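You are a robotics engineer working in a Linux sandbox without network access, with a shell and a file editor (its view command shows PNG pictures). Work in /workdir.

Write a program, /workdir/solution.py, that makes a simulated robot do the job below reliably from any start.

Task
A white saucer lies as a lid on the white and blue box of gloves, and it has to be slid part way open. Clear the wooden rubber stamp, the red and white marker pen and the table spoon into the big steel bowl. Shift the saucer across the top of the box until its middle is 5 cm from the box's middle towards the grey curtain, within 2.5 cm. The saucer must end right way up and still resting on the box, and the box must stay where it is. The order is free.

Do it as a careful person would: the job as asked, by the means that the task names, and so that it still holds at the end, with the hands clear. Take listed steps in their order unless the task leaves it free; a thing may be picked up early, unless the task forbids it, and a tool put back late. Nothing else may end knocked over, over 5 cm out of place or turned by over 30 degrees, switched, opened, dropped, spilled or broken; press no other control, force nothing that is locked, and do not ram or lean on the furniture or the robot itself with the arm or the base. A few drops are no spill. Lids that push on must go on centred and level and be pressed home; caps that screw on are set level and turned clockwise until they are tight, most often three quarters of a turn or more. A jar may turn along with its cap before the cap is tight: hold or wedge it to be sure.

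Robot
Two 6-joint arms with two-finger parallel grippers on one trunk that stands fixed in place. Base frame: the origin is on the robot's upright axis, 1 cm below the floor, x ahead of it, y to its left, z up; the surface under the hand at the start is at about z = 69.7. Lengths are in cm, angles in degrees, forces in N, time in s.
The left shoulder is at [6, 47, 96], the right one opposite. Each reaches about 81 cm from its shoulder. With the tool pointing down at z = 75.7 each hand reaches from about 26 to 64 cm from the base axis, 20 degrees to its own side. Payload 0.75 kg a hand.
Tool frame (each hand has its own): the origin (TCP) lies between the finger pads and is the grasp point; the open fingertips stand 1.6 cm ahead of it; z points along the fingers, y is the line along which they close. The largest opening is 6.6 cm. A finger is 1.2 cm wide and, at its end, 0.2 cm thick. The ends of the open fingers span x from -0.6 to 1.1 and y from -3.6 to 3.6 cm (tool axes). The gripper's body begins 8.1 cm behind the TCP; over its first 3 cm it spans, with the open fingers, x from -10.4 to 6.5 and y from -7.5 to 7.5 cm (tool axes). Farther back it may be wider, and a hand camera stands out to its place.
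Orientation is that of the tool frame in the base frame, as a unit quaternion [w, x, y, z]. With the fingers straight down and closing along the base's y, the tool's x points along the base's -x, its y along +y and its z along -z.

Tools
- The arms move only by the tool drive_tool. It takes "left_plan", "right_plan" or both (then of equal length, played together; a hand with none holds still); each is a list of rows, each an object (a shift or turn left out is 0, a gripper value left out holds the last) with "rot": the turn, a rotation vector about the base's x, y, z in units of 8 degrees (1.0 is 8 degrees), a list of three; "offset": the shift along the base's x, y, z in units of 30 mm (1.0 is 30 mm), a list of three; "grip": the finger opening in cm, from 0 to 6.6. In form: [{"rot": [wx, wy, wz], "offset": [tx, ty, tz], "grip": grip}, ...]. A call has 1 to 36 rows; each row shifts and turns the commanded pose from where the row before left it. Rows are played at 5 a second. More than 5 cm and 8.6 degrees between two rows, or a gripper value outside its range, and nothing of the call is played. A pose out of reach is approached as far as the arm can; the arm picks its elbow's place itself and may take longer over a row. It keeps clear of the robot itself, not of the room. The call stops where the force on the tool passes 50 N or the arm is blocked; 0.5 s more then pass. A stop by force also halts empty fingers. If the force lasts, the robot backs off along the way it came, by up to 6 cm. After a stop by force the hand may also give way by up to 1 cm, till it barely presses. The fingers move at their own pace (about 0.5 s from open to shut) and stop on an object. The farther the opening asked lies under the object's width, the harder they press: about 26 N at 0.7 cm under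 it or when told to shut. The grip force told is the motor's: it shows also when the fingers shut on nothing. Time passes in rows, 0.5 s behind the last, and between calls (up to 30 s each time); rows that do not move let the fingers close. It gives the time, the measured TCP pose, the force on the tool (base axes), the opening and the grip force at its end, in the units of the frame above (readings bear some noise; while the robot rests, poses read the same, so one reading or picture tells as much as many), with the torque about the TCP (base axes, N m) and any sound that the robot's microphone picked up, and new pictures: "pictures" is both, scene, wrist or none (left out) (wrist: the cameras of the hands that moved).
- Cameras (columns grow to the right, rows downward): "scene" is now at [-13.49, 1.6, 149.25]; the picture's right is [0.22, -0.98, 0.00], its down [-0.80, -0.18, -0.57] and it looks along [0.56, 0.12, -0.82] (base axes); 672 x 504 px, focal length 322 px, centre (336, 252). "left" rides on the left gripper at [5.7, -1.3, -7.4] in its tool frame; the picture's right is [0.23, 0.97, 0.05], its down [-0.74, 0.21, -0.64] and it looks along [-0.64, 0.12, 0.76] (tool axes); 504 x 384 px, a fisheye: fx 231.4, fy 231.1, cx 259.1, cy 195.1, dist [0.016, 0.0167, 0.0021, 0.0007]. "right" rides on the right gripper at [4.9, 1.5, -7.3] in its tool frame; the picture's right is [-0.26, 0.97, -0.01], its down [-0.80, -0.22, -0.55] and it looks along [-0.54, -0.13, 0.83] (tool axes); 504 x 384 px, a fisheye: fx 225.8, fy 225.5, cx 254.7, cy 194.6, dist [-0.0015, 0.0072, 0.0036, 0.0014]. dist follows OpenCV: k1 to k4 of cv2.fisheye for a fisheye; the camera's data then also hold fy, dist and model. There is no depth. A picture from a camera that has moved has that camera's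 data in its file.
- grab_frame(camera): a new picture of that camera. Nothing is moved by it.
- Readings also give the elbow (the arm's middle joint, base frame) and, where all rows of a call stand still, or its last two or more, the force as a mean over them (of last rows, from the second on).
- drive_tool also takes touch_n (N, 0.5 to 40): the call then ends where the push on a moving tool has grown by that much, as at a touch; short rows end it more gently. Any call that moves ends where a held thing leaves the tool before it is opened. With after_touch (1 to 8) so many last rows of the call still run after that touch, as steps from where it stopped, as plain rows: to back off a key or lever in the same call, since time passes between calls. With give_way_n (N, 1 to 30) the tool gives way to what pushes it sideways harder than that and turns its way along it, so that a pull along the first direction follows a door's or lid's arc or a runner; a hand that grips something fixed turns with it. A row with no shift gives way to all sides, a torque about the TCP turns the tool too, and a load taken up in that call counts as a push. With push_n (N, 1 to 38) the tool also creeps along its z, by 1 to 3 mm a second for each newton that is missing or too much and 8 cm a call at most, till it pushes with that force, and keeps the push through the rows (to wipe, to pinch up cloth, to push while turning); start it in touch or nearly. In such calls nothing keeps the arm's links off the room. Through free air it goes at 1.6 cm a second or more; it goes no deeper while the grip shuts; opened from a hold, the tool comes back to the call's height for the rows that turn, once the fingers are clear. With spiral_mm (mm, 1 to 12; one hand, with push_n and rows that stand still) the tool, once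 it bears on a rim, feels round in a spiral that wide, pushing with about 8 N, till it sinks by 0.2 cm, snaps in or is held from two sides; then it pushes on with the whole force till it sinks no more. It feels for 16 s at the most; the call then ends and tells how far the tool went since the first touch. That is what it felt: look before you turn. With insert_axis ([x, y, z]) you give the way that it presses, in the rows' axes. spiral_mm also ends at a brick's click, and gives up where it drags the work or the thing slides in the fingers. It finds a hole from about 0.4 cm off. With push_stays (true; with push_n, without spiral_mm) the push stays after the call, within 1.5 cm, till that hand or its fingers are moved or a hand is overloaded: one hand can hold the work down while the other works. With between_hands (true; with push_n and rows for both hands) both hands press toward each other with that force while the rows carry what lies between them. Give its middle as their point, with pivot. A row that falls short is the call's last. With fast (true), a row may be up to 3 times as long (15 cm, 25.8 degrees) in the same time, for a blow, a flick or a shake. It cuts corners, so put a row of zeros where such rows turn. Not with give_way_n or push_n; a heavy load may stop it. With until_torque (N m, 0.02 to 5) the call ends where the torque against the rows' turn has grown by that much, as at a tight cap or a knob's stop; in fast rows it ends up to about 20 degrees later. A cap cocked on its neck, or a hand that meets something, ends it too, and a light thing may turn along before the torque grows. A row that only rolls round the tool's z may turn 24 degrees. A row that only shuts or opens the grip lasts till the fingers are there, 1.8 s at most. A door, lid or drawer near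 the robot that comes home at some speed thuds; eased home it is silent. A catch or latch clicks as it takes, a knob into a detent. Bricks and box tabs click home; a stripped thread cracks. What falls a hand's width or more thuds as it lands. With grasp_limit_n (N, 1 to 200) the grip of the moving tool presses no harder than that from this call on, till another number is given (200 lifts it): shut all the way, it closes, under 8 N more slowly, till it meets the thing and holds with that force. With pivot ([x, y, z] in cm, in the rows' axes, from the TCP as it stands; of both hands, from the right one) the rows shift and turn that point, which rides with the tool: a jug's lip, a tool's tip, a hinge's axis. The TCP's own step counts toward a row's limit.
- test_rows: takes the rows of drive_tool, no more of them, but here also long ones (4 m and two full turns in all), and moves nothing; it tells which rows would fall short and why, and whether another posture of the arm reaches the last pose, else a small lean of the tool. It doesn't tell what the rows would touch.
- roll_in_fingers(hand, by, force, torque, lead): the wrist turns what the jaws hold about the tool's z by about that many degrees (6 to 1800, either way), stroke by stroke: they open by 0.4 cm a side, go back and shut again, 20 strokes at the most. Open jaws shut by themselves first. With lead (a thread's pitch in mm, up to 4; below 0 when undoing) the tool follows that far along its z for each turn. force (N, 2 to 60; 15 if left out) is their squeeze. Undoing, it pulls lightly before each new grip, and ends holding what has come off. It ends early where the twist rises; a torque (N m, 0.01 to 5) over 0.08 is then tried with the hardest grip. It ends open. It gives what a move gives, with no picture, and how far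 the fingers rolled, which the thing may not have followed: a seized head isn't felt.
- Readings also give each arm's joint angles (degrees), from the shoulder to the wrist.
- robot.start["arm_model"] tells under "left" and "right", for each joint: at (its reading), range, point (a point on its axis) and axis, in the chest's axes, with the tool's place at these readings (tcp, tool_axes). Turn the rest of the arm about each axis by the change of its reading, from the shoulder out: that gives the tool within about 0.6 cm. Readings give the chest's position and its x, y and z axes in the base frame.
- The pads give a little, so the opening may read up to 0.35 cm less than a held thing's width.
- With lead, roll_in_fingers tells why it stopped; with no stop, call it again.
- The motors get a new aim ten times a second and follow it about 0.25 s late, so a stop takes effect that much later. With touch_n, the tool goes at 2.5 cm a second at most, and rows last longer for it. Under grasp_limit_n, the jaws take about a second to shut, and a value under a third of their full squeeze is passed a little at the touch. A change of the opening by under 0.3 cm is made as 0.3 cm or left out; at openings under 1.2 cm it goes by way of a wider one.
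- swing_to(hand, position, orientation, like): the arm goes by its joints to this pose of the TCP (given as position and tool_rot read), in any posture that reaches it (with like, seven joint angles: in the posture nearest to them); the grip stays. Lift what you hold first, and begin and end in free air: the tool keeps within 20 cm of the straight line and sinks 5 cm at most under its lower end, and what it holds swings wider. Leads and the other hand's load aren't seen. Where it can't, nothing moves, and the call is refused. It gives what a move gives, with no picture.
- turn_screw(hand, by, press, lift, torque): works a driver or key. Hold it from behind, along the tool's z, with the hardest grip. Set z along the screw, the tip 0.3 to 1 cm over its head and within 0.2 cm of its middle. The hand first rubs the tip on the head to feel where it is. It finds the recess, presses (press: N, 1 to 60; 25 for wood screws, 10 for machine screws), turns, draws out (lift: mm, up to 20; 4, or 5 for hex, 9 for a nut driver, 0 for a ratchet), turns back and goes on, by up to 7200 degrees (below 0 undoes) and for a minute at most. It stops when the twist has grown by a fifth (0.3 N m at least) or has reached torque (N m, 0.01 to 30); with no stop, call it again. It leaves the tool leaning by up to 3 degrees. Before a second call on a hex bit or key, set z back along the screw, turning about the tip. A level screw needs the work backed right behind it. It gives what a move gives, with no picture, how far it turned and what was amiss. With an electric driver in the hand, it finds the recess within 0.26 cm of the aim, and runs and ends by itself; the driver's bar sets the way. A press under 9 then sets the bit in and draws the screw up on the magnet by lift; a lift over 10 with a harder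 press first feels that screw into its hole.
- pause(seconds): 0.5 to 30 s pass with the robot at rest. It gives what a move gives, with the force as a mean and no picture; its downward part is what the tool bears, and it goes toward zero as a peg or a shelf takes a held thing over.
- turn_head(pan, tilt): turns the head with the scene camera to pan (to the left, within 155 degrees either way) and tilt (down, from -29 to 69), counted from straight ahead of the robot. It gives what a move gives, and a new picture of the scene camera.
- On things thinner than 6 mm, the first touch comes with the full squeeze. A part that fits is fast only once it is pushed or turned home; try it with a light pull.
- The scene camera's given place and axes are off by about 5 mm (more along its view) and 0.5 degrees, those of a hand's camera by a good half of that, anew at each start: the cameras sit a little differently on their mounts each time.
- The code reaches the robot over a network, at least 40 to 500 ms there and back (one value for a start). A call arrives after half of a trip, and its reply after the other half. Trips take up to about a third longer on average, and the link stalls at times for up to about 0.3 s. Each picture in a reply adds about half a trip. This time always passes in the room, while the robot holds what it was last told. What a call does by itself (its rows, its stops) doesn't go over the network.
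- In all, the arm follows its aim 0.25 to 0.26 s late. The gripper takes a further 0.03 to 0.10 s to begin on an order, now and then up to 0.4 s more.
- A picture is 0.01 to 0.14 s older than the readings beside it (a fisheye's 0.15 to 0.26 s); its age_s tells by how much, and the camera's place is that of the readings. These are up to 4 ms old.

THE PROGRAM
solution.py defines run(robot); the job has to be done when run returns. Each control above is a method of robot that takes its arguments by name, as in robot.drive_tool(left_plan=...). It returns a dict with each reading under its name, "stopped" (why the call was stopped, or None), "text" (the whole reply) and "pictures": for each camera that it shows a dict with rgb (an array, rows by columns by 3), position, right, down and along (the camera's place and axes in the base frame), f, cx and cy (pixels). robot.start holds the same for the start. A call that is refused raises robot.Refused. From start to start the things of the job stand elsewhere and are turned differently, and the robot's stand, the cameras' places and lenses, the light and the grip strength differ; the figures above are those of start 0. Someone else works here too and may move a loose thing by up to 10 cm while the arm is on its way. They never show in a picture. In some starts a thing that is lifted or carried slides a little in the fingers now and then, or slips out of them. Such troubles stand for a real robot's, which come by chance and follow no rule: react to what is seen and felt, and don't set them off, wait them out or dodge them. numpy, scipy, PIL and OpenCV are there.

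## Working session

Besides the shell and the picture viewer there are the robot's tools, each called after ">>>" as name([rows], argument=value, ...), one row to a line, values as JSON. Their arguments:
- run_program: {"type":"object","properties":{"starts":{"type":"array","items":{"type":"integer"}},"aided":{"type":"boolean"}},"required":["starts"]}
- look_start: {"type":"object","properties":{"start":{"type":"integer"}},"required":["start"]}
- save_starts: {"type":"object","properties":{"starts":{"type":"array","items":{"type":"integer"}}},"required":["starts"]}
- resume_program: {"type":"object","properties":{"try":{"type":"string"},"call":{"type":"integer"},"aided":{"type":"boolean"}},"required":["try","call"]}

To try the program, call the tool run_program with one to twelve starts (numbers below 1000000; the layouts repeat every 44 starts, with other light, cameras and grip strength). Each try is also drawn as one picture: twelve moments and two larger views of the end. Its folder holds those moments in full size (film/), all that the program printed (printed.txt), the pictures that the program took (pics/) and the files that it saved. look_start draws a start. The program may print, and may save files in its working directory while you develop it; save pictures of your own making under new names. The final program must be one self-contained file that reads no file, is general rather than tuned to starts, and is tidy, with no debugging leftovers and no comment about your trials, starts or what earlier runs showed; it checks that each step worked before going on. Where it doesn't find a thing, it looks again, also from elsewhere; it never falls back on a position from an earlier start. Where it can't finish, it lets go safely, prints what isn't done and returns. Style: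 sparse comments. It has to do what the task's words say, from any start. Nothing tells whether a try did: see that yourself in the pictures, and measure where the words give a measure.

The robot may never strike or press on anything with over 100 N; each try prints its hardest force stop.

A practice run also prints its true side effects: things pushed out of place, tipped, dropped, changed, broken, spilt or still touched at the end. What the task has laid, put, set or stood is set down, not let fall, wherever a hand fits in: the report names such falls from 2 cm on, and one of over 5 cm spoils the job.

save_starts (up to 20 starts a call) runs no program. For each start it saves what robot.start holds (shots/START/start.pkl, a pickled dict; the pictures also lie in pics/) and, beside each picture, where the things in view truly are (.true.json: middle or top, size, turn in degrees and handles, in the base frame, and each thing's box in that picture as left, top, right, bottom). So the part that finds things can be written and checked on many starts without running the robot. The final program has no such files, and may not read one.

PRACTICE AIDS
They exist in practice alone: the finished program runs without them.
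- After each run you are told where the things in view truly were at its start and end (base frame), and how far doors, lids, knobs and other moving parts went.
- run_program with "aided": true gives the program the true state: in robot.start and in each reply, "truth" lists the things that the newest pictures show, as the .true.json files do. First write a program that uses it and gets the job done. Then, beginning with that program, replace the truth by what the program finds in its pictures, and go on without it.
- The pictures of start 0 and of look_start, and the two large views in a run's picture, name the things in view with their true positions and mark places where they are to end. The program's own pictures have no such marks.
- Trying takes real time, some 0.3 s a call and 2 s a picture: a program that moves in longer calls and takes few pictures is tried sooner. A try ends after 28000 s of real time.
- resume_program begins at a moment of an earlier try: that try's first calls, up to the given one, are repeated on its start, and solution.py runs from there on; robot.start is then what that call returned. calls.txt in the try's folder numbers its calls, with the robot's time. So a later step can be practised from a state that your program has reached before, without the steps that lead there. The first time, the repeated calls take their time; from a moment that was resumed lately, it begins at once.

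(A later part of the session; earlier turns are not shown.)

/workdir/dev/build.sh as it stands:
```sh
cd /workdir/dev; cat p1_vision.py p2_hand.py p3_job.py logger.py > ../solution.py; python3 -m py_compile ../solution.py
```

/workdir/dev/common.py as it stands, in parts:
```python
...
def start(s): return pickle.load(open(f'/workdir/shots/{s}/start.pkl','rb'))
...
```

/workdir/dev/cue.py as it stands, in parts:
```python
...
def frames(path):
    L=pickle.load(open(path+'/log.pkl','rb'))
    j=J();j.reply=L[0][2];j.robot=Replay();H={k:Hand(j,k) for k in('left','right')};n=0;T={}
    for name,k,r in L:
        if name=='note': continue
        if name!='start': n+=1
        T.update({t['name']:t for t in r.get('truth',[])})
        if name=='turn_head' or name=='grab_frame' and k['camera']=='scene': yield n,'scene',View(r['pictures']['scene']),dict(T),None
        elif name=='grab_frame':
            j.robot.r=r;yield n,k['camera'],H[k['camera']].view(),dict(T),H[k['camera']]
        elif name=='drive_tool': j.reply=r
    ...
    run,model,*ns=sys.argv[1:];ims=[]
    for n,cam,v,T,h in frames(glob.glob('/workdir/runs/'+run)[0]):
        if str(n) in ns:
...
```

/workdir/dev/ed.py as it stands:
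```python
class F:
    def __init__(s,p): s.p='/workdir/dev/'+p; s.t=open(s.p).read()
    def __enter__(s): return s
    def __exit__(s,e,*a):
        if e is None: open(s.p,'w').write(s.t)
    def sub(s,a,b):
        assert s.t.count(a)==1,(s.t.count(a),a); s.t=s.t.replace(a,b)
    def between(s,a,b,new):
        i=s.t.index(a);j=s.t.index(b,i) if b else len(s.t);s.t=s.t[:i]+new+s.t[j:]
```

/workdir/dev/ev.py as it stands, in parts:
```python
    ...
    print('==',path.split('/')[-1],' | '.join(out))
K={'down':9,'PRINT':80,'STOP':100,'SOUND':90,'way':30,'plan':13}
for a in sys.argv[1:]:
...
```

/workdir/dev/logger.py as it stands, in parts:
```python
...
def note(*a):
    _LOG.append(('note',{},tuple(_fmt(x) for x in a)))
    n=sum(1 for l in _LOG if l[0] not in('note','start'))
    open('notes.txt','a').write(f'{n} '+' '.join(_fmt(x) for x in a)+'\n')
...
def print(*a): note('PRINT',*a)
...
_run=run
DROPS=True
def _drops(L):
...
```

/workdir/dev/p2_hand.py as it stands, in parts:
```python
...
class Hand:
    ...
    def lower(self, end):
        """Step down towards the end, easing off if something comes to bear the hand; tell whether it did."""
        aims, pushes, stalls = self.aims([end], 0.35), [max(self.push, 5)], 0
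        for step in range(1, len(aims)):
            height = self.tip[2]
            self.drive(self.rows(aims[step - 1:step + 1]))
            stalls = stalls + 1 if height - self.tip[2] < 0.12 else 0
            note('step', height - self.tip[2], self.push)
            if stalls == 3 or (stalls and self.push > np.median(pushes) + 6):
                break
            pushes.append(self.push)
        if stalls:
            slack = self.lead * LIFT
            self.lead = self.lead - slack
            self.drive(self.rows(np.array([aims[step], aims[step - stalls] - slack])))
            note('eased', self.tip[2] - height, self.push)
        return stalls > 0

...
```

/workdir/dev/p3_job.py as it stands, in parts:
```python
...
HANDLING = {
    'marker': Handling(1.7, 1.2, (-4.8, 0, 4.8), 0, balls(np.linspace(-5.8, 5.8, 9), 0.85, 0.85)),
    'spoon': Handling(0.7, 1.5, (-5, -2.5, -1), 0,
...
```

```bash
cd /workdir/dev; sed -i "s/K={'down':9,/K={/" ev.py; python3 ev.py '015_*' | sed -E 's/ \| [0-9]+ PRINT [a-z]+: it slipped out of the fingers//g; s/PRINT //g; s/plan //g'
```

```text
== 015_start44 TRUE 1.00 69.7 | 19 stamp l  | 29 DROP | 30 *stamp [0.8,-1.8,-6.5] t82 | 35 stamp l  | 44 *stamp [0.1,-0.7,0.0] t84 | 45 *saucer [0.4,-0.7,0.0] t0 | 46 stamp: the fingers met something on the way down | 50 stamp l  | 65 *stamp [-0.6,0.7,-0.2] t85 | 69 *stamp [0.3,-0.6,-0.1] t86 | 70 *stamp [-0.6,0.6,0.0] t86 | 87 *bowl [0.6,0.1,0.0] t0 | 94 marker l | 115 DROP | 116 *marker [0.0,0.0,-4.8] t0 | 121 marker l | 154 *marker [0.1,0.2,-1.3] t15 | 159 spoon l  | 184 DROP | 185 *spoon [0.3,0.4,-4.3] t14 | 190 spoon l  | 224 *spoon [-0.6,0.0,-0.4] t19 | 229 way [5.02 1.28] | 257 way [0.48 0.01] | 257 way [0.48 0.01] | 257 Done.
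== 015_start45 TRUE 1.10 75.1 | 23 stamp l  | 36 DROP | 37 *stamp [0.3,1.5,-4.7] t0 | 43 stamp l  | 76 marker l | 95 DROP | 96 *marker [1.1,0.0,-4.6] t54 | 101 marker l | 134 *marker [0.6,0.1,-1.1] t34 | 139 spoon l  | 157 DROP | 158 *spoon [0.1,0.0,-4.8] t14 | 163 spoon l  | 194 *spoon [0.1,0.2,-0.3] t14 | 199 way [5.25 -0. ] | 227 way [0.19 0.54] | 227 way [0.19 0.54] | 227 Done.
== 015_start47 TRUE 1.02 69.1 | 23 stamp r  | 33 DROP | 34 *stamp [0.0,1.6,-4.9] t0 | 39 stamp r  | 67 stamp l  | 100 marker r | 117 marker: the fingers met something on the way down | 121 marker r | 134 *saucer [-0.4,-0.2,0.4] t10 | 139 STOP stopped in row 5 (right hand): the held thing left the tool; the commanded pose is now the meas | 149 marker r | 168 DROP | 169 *marker [0.9,-0.2,-5.0] t1 | 180 marker r | 199 *marker [-0.2,1.2,0.0] t72 | 199 STOP stopped in row 5 (right hand): the held thing left the tool; the commanded pose is now the meas | 209 marker r | 236 *marker [7.3,7.0,-10.5] t108 | 236 STOP stopped in row 6 (right hand): the held thing left the tool; the commanded pose is now the meas | 253 marker r | 253 marker: no hand has room to take it | 269 marker r | 269 marker: no hand has room to take it | 272 spoon r  | 289 *box [0.4,0.0,0.0] t0 | 290 DROP | 291 *spoon [-0.3,-4.4,-3.8] t41 | 309 spoon r  | 309 spoon: no hand has room to take it | 314 spoon r  | 321 *spoon [1.5,-0.4,-0.3] t39 | 321 STOP stopped in row 5 (right hand): the force on the tool passed its limit at 50 N (the readings are | 321 spoon: the arm was stopped | 325 spoon r  | 325 spoon: no hand has room to take it | 325 spoon r  | 325 spoon: no hand has room to take it | 325 spoon r  | 325 spoon: no hand has room to take it | 325 spoon r  | 325 spoon: no hand has room to take it | 325 way [3.98 -0.82] | 330 *spoon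 [0.3,-0.7,-0.1] t34 | 346 *spoon [0.7,-0.4,-0.3] t35 | 348 *spoon [0.8,-0.4,-0.2] t34 | 350 *spoon [0.8,-0.4,-0.2] t33 | 355 way [0.17 -0.02] | 368 marker r | 373 marker: it is no longer there | 389 marker r | 394 marker: it is no longer there | 410 marker r | 415 marker: it is no longer there | 431 marker r | 436 marker: it is no longer there | 452 marker r | 457 marker: it is no longer there | 473 marker r | 478 marker: it is no longer there | 494 marker r | 499 marker: it is no longer there | 502 spoon r  | 502 spoon: no hand has room to take it | 502 spoon r  | 502 spoon: no hand has room to take it | 502 spoon r  | 502 spoon: no hand has room to take it | 502 spoon r  | 502 spoon: no hand has room to take it | 502 spoon r  | 502 spoon: no hand has room to take it | 502 spoon r  | 502 spoon: no hand has room to take it | 502 spoon r  | 502 spoon: no hand has room to take it | 502 way [0.17 -0.02] | 502 Not done: the marker is not in the bowl; the spoon is not in the bowl.
== 015_start49 TRUE 1.02 70.5 | 21 stamp l  | 34 DROP | 35 *stamp [-0.3,0.6,-4.6] t0 | 40 stamp l  | 68 *bowl [0.8,-0.1,0.0] t0 | 77 marker l | 97 DROP | 98 *marker [0.0,-0.1,-4.7] t0 | 103 marker l | 123 *marker [1.3,0.1,-0.1] t54 | 123 STOP stopped in row 5 (left hand): the held thing left the tool; the commanded pose is now the measu | 127 marker l | 158 *marker [1.0,-1.2,-0.8] t72 | 163 spoon l  | 186 DROP | 187 *spoon [0.1,0.4,-4.4] t9 | 192 spoon l  | 225 *spoon [-0.2,0.7,-0.2] t24 | 230 way [4.98 -0.22] | 257 way [-0.22 0.65] | 257 way [-0.22 0.65] | 257 Done.
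== 015_start51 TRUE 1.08 74.2 | 21 stamp r  | 31 DROP | 32 *stamp [0.2,1.5,-5.1] t1 | 37 stamp l  | 58 *bowl [0.2,0.7,0.0] t0 | 61 *bowl [0.2,0.8,0.0] t0 | 70 marker r | 88 DROP | 89 *marker [0.0,0.0,-4.8] t0 | 94 marker r | 131 marker l | 162 *marker [0.0,-0.7,-0.7] t45 | 163 *marker [-0.2,-1.0,-0.5] t40 | 167 spoon l  | 187 DROP | 188 *spoon [0.1,0.1,-4.5] t4 | 193 spoon l  | 229 way [4.98 -0.49] | 256 way [-0.22 -0.28] | 256 way [-0.22 -0.28] | 256 Done.
== 015_start57 TRUE 1.02 69.3 | 22 stamp r  | 33 DROP | 34 *stamp [-0.5,1.1,-5.1] t0 | 39 stamp r  | 66 stamp l  | 98 marker r | 115 *box [-0.3,-0.1,0.0] t0 | 116 DROP | 117 *marker [-0.1,0.0,-5.0] t0 | 122 marker r | 158 marker l | 190 *bowl [-0.8,0.5,0.0] t0 | 191 *stamp [0.4,-1.4,0.0] t0 | 191 *marker [0.1,-1.3,-1.6] t16 | 192 *marker [0.9,-1.1,-0.4] t61 | 196 spoon r  | 213 DROP | 214 *spoon [0.0,0.0,-5.4] t1 | 219 spoon r  | 237 *box [-0.3,0.1,0.0] t0 | 255 spoon l  | 282 *spoon [0.2,0.3,-0.6] t41 | 282 *bowl [0.2,-0.6,0.0] t0 | 287 way [4.49 -0.62] | 314 way [0.16 -0.22] | 314 way [0.16 -0.22] | 314 Done.
```

```bash
cd /workdir/dev; cat > t20.py <<'E'
import sys,glob,re
from cue import *
for p in sorted(sum((glob.glob('/workdir/runs/'+a) for a in sys.argv[2:]),[])):
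    L=pickle.load(open(p+'/log.pkl','rb'));n=0;cur=None;T={}
    for name,k,r in L:
        if name=='note':
            if r[0]=='plan': cur=f"{p.split('runs/0')[-1].replace('start','')} {n} {r[2]} "+re.sub(' +',' ',r[3])+f' c{r[4]}' if r[1]==sys.argv[1] and float(r[4])>4 else None
            elif cur and r[0]=='down': cur+=' down '+r[1]
            elif cur and r[0]=='grip': cur+=' grip '+r[1]+' '+re.sub(' +',' ',r[3])
            elif cur and r[0] in('lifted','PRINT'): print(cur,r[0][:4],r[1][:22]);cur=None
            continue
        if name!='start': n+=1
E
python3 t20.py marker '01[2-5]_*'
```

```text
12_12 70 r [ 3.3 35.3 2.3 -3.3] c4.37 down -0.31 grip 1.75 [ 0.02 -0.11 -0.3 ] lift 1.75
12_15 67 r [ -3.6 48.4 -13.5 18.7] c13.19 PRIN marker: the arm does n
12_15 73 r [ -3.4 54.1 -14.2 18.8] c13.14 down -0.11 grip 1.63 [ 0.28 0.06 -0.2 ] lift 1.63
12_16 71 r [ -2.7 -80.7 -17. 6.5] c6.72 down 0.13 grip 1.52 [0.25 0.03 0.17] lift 1.52
12_19 68 r [ -1.8 -13.7 -4. 9.5] c9.56 down -0.05 grip 1.45 [ 0.33 -0.05 -0.05] lift 1.43
13_12 147 l [ 0.2 54.9 -4.1 15.7] c9.89 down -0.28 grip 1.45 [ 0.07 -0.3 -0.29] lift 1.45
13_15 87 r [ -3.8 -60.2 -9.7 23. ] c16.12 down 0.12 grip 1.60 [0.62 0.26 0.28] lift 1.60
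13_16 92 r [ -3.6 63.8 -11.6 9.3] c6.37 down 0.12 grip 1.52 [ 0.3 -0.05 0.11] lift 1.52
14_44 109 l [ 2.7 -58.4 -2.8 -15.7] c11.85 down -0.34 grip 1.58 [ 0.13 0.09 -0.32] lift 1.58
14_45 85 r [ -3.8 29.9 -14.8 8.7] c4.25 down 0.08 grip 1.68 [ 0.2 0.27 -0.03] lift 1.64
14_46 86 r [-1.6 31. -8.9 9.9] c7.23 down -0.09 grip 1.61 [ 0.4 0.35 -0.16] lift 1.61
14_47 81 r [ 3.6 20.2 -19.6 16.9] c12.03 down -0.11 grip 1.85 [ 0.39 0.35 -0.14] PRIN marker: it slipped out
14_47 104 r [ 4.5 71.4 -20.6 15.1] c11.51 down 0.07 grip 1.61 [0.1 0.1 0.26] lift 1.61
14_48 78 r [ -2.1 -47.4 -17.1 20. ] c15.48 down -0.23 grip 1.58 [ 0.71 0.21 -0.32] lift 1.58
14_49 91 l [ -0.9 -24.6 -10. -1.9] c6.29 down 0.35 grip 1.51 [ 0.31 -0.45 0.35] lift 1.51
14_50 79 r [ 4.2 -20. -17. 16.9] c12.21 down 0.25 grip 1.82 [0.16 0.22 0.21] lift 1.82
14_56 114 l [ 4.4 -39.7 -12.4 -2.3] c9.17 down -0.23 grip 1.75 [ 0.1 -0.04 -0.23] lift 1.75
14_60 89 r [ -2.4 39.2 -21.5 15.2] c10.69 down 0.30 grip 1.50 [0.31 0.2 0.22] lift 1.47
15_44 94 l [ 4.8 -54.1 17. 12.6] c10.56 down -0.43 grip 1.87 [-0.04 0.06 -0.43] lift 1.87
15_44 121 l [ 4.8 65.5 16.7 13.5] c10.92 down -0.56 grip 1.87 [-0.12 -0.03 -0.62] lift 1.87
15_47 100 r [ 3.5 44. -19.4 15.8] c12.20 down 3.97 PRIN marker: the fingers me
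15_47 121 r [ 2.6 -18.5 -17.4 14.9] c10.37 down 0.01 grip 1.80 [ 0.12 0.12 -0.01] PRIN marker: it slipped out
15_47 149 r [ 3.5 -63.4 -18.6 13.6] c9.70 down -0.02 grip 1.61 [-0.23 0.06 -0.03] lift 1.61
15_47 180 r [ 3.2 10.5 -18.9 12.2] c8.73 down -0.07 grip 1.85 [-0.38 0.03 -0.04] PRIN marker: it slipped out
15_47 209 r [ 3.6 84.8 -20.6 11.6] c8.67 down -0.71 grip 1.61 [ 0.34 0.95 -0.7 ] lift 1.61
15_47 253 r [-4.8 39.5 -7.1 30. ] c254.51 PRIN marker: no hand has ro
15_47 269 r [ -2.9 58.7 -13.5 30. ] c260.09 PRIN marker: no hand has ro
15_47 368 r [ -3.2 11.4 -12.5 22.8] c24.95 PRIN marker: it is no longe
15_47 389 r [ -3.2 22.6 -12.7 22.9] c24.84 PRIN marker: it is no longe
15_47 410 r [ -3.1 -6.8 -12.7 22.6] c24.64 PRIN marker: it is no longe
15_47 431 r [ -3.3 -33.9 -12.9 22.4] c24.34 PRIN marker: it is no longe
15_47 452 r [ -3.3 8.6 -12.3 22.8] c24.74 PRIN marker: it is no longe
15_47 473 r [ -3.2 35.3 -12.2 22.7] c24.64 PRIN marker: it is no longe
15_47 494 r [ -3.1 72.1 -12.6 22.7] c24.54 PRIN marker: it is no longe
15_49 77 l [ 4.8 61.3 15.3 7.1] c5.92 down 0.23 grip 1.85 [ 0.16 -0.25 0.19] lift 1.85
15_49 103 l [ 4.8 57.4 15.5 6.5] c5.82 down 0.21 grip 1.85 [-0.04 -0.13 0.2 ] PRIN marker: it slipped out
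15_49 127 l [ 4.8 -10.2 15.4 9.2] c6.84 down 0.25 grip 1.60 [ 0.02 -0.23 0.22] lift 1.60
15_57 158 l [ -1.2 -180. -19.8 -3.5] c5.73 down 0.42 grip 1.51 [ 0.05 -0.29 0.42] lift 1.51
```

```bash
cd /workdir/dev; python3 tl.py '015_start47' 104 118 m | grep -v -E "moved|step" | cut -c1-120;  python3 tl.py '015_start47' 226 237 m | grep -v -E "moved|step" | cut -c1-120; grep near ../runs/015_start47/notes.txt | grep marker | cut -c1-60; python3 - <<'E'
import pickle,cv2,numpy as np
L=pickle.load(open('/workdir/runs/015_start47/log.pkl','rb'));n=0;ims=[];last=None
for name,k,r in L:
    if name=='note':
        if r[0]=='near' and 'marker' in r[1]: ims.append(cv2.resize(last[20:330,160:360],None,fx=1.6,fy=1.6,interpolation=cv2.INTER_CUBIC))
    elif name=='grab_frame': last=list(r['pictures'].values())[0]['rgb']
cv2.imwrite('m.png',np.hstack(ims[1:5])[...,::-1])
E
```

```text
104 near <marker 59.3,-13.4 z75.6 y86 s0.74 m0.90> [ 57.84 -11.07  80.27] 4.50
105   mv r 2 [0 0 0] -> [57.42, -11.36, 81.66] F [-3.8, -2.4, 3.8] o 2.9 
106   mv r 1 [0.9 0.4 0.1] -> [58.12, -10.95, 81.35] F [-19.6, -12.0, 2.7] o 2.9 
107   mv r 1 [-0.7 -0.6 -0.9] -> [57.74, -11.36, 80.74] F [0.8, 0.6, 3.6] o 2.9 
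108   mv r 1 [0.8 0.9 1.9] -> [58.22, -10.98, 81.48] F [-11.7, -8.2, 1.8] o 2.9 
109   mv r 1 [-0.5 -0.4 -0.4] -> [57.9, -11.22, 80.91] F [12.7, 7.1, -0.5] o 2.9 
110   mv r 2 [ 0.6  0.7 -2.3] -> [58.44, -10.49, 79.64] F [-19.4, -12.3, 2.8] o 2.9 
111   mv r 1 [ 0.4 -0.3 -0.1] -> [58.75, -10.42, 79.58] F [-19.8, -11.7, 4.9] o 2.9 
112   mv r 2 [-0.2 -0.1  1.5] -> [58.29, -10.84, 78.75] F [23.4, 14.5, -6.2] o 2.88 
112       TRUE saucer [50.9, -13.0, 76.7] yaw -2.0 tilt 5 [75.0, 78.3]
113   mv r 1 [0.3 0.7 1.6] -> [58.56, -10.58, 79.5] F [0.8, 0.3, -8.5] o 2.9 
113       TRUE saucer [50.9, -13.1, 76.4] yaw -2.0 tilt 0 [75.5, 77.3]
114   mv r 1 [-0.3 -0.3 -2.6] -> [58.67, -10.46, 79.59] F [-1.6, -2.6, 2.2] o 2.9 
115   mv r 1 [ 0.1  0.1 -0.3] -> [58.84, -10.37, 79.75] F [-19.7, -11.4, 3.1] o 2.9 
116   mv r 1 [ 0.1  0.1 -0.3] -> [58.96, -10.29, 79.63] F [-19.2, -13.1, 3.4] o 2.9 
117   mv r 2 [0.3 0.2 4.6] -> [59.1, -10.08, 81.66] F [21.4, 13.3, -6.9] o 2.9 
117 eased 1.92 -6.90
117 down 3.97 [ 0.07 -0.06  3.97] [ 59.53  -9.78  76.16  86.   -17.1  -18.28]
117 PRINT marker: the fingers met something on the way down
118   mv r 5 [ 0.1 -0.   9.2] -> [59.21, -9.97, 90.11] F [2.1, 1.4, -8.9] o 2.9 
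226   mv r 1 [ 0.1  0.1 -0.3] -> [58.22, -8.33, 77.77] F [4.1, 2.5, 4.7] o 2.88 
227   mv r 1 [ 0.1  0.1 -0.3] -> [58.33, -8.19, 77.57] F [12.4, 8.4, 6.7] o 2.88 
228   mv r 1 [ 0.1  0.1 -0.3] -> [58.6, -8.03, 77.55] F [13.7, 9.3, 9.5] o 2.86 
229   mv r 1 [ 0.1  0.1 -0.3] -> [58.8, -7.9, 77.58] F [5.6, 3.6, 10.8] o 2.88 
230   mv r 1 [ 0.1  0.1 -0.3] -> [58.67, -7.66, 77.26] F [6.1, 6.3, 5.3] o 2.86 
231   mv r 1 [ 0.1  0.1 -0.3] -> [58.66, -7.47, 76.98] F [3.9, 2.9, 8.7] o 2.88 
232   mv r 1 [ 0.1  0.1 -0.3] -> [58.81, -7.42, 76.86] F [8.8, 7.0, 11.5] o 2.88 
233   mv r 1 [0.3 0.2 1.7] -> [58.53, -7.44, 76.86] F [-5.3, -1.6, 1.9] o 2.88 
233       TRUE saucer [50.3, -13.5, 76.4] yaw 1.0 tilt 0 [75.5, 77.3]
233 eased -0.12 1.90
233 down -0.71 [ 0.3   1.06 -0.71] [ 58.74  -8.15  76.06  81.   -14.64 -18.58]
234   mv r 2 [0 0 0] -> [58.58, -7.55, 76.87] F [-13.4, -6.8, 3.2] o 1.61 
234       TRUE marker [57.6, -11.9, 76.6] yaw 81.0 tilt 74 [75.3, 77.8]
234 grip 1.61 33.20 [ 0.34  0.95 -0.7 ]
235   mv r 5 [0.3 0.2 6.9] -> [58.53, -7.93, 80.84] F [0.4, 1.4, -8.9] o 1.61 
235       TRUE marker [57.6, -12.4, 80.6] yaw 81.0 tilt 73 [79.4, 81.9]
235 lifted 1.61
235 relay [ 27.35  -4.35  70.43 133.86  10.99 -31.05] 3.61 4.62
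236   mv r 23 [-31.5   2.7  -7. ] -> [53.19, -7.47, 87.18] F [9.6, 7.2, 1.2] o 0.0 T
236       TRUE marker [64.9, -5.4, 70.1] yaw 105.0 tilt 108 [68.8, 71.4]
236 STOP stopped in row 6 (right hand): the held thing left the tool; the commanded pose is now the measured one
236 PRINT marker: it slipped out of the fingers
237   mv r 2 [0.1 0.1 3.5] -> [53.13, -7.52, 88.7] F [1.0, 1.4, -9.3] o 0.0 
104 near <marker 59.3,-13.4 z75.6 y86 s0.74 m0.90> [ 57.84 -
125 near <marker 59.4,-13.2 z75.6 y85 s0.76 m0.90> [ 57.98 -
153 near <marker 59.1,-12.8 z75.6 y83 s0.75 m0.92> [ 57.93 -
184 near <marker 59.1,-13.3 z75.6 y78 s0.75 m0.90> [ 58.15 -
213 near <marker 58.2,-11.8 z75.6 y81 s0.77 m0.94> [57.18 -9
373 near <marker 61.9,-10.2 z75.6 y102 s0.47 m0.47> [ 60.7  
394 near <marker 61.4,-10.0 z75.6 y102 s0.28 m0.28> [ 59.89 
415 near <marker 62.2,-10.1 z75.6 y104 s0.49 m0.49> [ 61.26 
436 near <marker 61.7,-10.3 z75.6 y103 s0.41 m0.41> [ 60.14 
457 near <marker 62.0,-9.9 z75.6 y98 s0.27 m0.27> [ 59.71 -1
478 near <marker 62.1,-10.4 z75.6 y103 s0.50 m0.50> [ 60.6  
499 near <marker 61.8,-10.0 z75.6 y98 s0.28 m0.28> [ 59.84 -
```

View /workdir/dev/m.png

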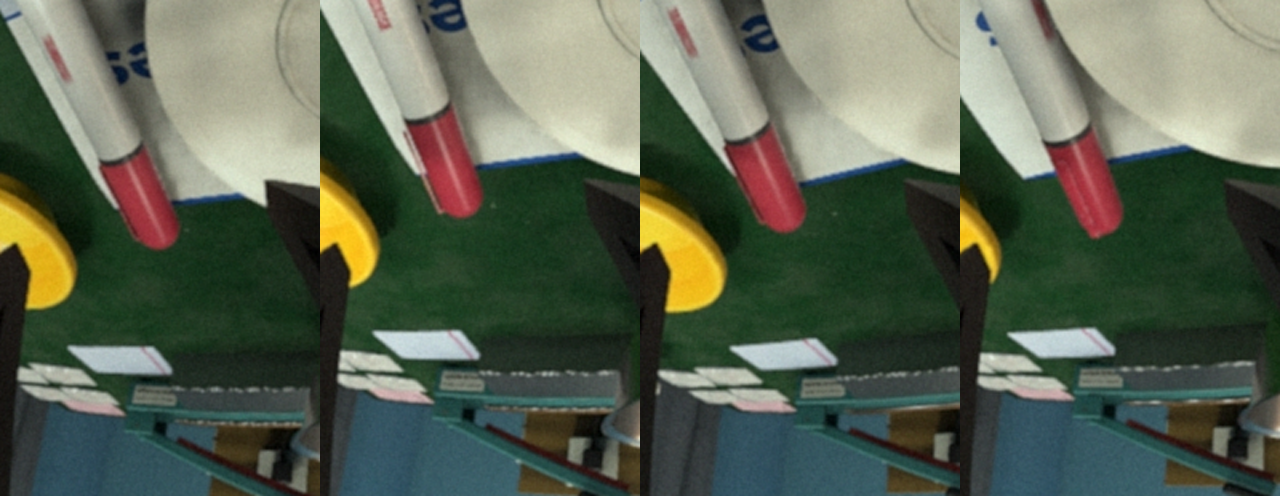

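```bash
cd /workdir; cat > solution.py <<'E'
def run(robot):
    side='right' if robot.start['right_opening']<3 else 'left'
    def show(r):
        t=[(t['centre'],t['tilt']) for t in r['truth'] if t['name']==('marker pen' if side=='right' else 'spoon')]
        print(r['clock'],r[side+'_position'][2],r[side+'_opening'],t,bool(r['stopped']))
    for k in range(16):
        show(robot.drive_tool(**{side+'_plan':[{'offset':[0,0,0.17*(k>1)]}]}))
E
```

```text
(no output)
```

>>> resume_program(try="015_start47", call=138, aided=true)

```text
start 47: the program ran to its end; ended at 304 s after 16 calls; force stops 0; side effects: none; picture: runs/016_start47/film.png
truly, at the start (base frame, cm): rubber stamp middle [51.3, -13.7, 80.0], turned -1.0 degrees; mixing bowl top [42.7, 11.9, 69.5], turned -20.0 degrees; marker pen middle [59.6, -13.1, 76.4], turned 89.0 degrees; spoon middle [42.7, -14.0, 76.3], turned -80.0 degrees; saucer middle [51.3, -12.9, 76.4], turned -1.0 degrees; box of nitrile gloves middle [51.3, -12.9, 72.3], turned -1.0 degrees; mixed cracker bag middle [47.6, -30.7, 87.4], turned -111.0 degrees; mixed cracker bag middle [51.8, -31.0, 88.0], turned -173.0 degrees; steel mixing bowl middle [42.7, 11.9, 75.2], turned -20.0 degrees; mixed cracker bag middle [54.4, -26.7, 85.3], turned -168.0 degrees; mixed cracker bag middle [51.4, -36.5, 87.5], turned -96.0 degrees; mixed cracker bag middle [45.6, -37.2, 85.2], turned -78.0 degrees; mixed cracker bag middle [46.8, -31.4, 81.9], turned -124.0 degrees; mixed cracker bag middle [48.5, -33.7, 82.7], turned -80.0 degrees; mixed cracker bag middle [51.4, -39.7, 88.3], turned 151.0 degrees; mixed cracker bag middle [52.1, -36.1, 85.6], turned 151.0 degrees
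truly, at the end (base frame, cm): rubber stamp middle [43.7, 11.4, 73.3], turned -108.0 degrees; mixing bowl top [42.7, 11.9, 69.5], turned -20.0 degrees; marker pen middle [59.5, -13.0, 76.3], turned 87.0 degrees; spoon middle [42.7, -14.0, 76.3], turned -80.0 degrees; saucer middle [50.4, -13.4, 76.4], turned 0.0 degrees; box of nitrile gloves middle [51.3, -12.9, 72.3], turned -1.0 degrees; mixed cracker bag middle [54.4, -26.7, 85.3], turned -168.0 degrees; mixed cracker bag middle [52.3, -27.4, 79.5], turned -143.0 degrees; mixed cracker bag middle [55.7, -27.3, 72.5], turned -93.0 degrees; small yellow bowl middle [74.7, -3.7, 71.5], turned 53.0 degrees; mixed cracker bag middle [57.7, -30.6, 85.7], turned 16.0 degrees; mixed cracker bag middle [51.8, -31.0, 88.0], turned -173.0 degrees; mixed cracker bag middle [54.6, -30.6, 73.3], turned -110.0 degrees; mixed cracker bag middle [49.2, -29.3, 74.0], turned -137.0 degrees; mixed cracker bag middle [51.8, -32.0, 76.0], turned 110.0 degrees; mixed cracker bag middle [47.6, -30.7, 87.4], turned -111.0 degrees
truly, parts that move: sealer timer dial turns from -120 (shut) to 120 (open) degrees: -85.7 at the start, -85.7 to -85.7 on the way, -85.7 at the end; sealer arm turns from -22 (shut) to 0 (open) degrees: -22 at the start, -22 to -22 on the way, -22 at the end
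288.8 77.71 1.8 [([59.2, -13.1, 76.4], 5)] False
289.7 77.71 1.8 [([59.2, -13.1, 76.4], 5)] False
290.6 77.7 1.8 [([59.2, -13.1, 76.4], 5)] False
291.6 77.71 1.8 [([59.0, -13.2, 76.4], 6)] False
292.5 77.86 1.8 [([59.0, -13.3, 76.6], 6)] False
293.4 77.8 1.8 [([58.9, -13.3, 76.6], 6)] False
294.4 78.32 1.8 [([58.8, -13.3, 77.1], 7)] False
295.3 78.68 1.8 [([58.8, -13.4, 77.4], 7)] False
296.2 79.16 1.8 [([58.8, -13.4, 77.9], 7)] False
297.2 79.66 1.8 [([58.9, -13.3, 78.4], 7)] False
298.1 80.19 1.8 [([58.9, -13.3, 78.9], 7)] False
299.0 80.53 1.8 [([58.9, -13.3, 79.3], 7)] False
300.6 81.19 0.0 [([59.5, -13.0, 76.3], 37)] True
301.6 81.14 0.0 [([59.5, -13.0, 76.3], 36)] False
302.5 81.2 0.0 [([59.5, -13.0, 76.3], 36)] False
303.4 81.28 0.0 [([59.5, -13.0, 76.3], 36)] False
```

```bash
cd /workdir/dev; python3 - <<'E'
from ed import F
with F('p2_hand.py') as f:
    f.sub("if stalls == 3 or (stalls and self.push > np.median(pushes) + 6):","if stalls == 3 or stalls * (self.push - np.median(pushes)) > 6:")
with F('p3_job.py') as f:
    f.sub("(-4.8, 0, 4.8)","(-4.3, 0, 4.3)")
with F('logger.py') as f:
    f.sub("DROPS=True","DROPS=False")
E
cat > final.sh <<'E'
cd /workdir/dev; cat p1_vision.py p2_hand.py p3_job.py | grep -v '^ *note(' > ../solution.py; python3 -m py_compile ../solution.py; grep -c note ../solution.py
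E
sh build.sh
```

```text
(no output)
```

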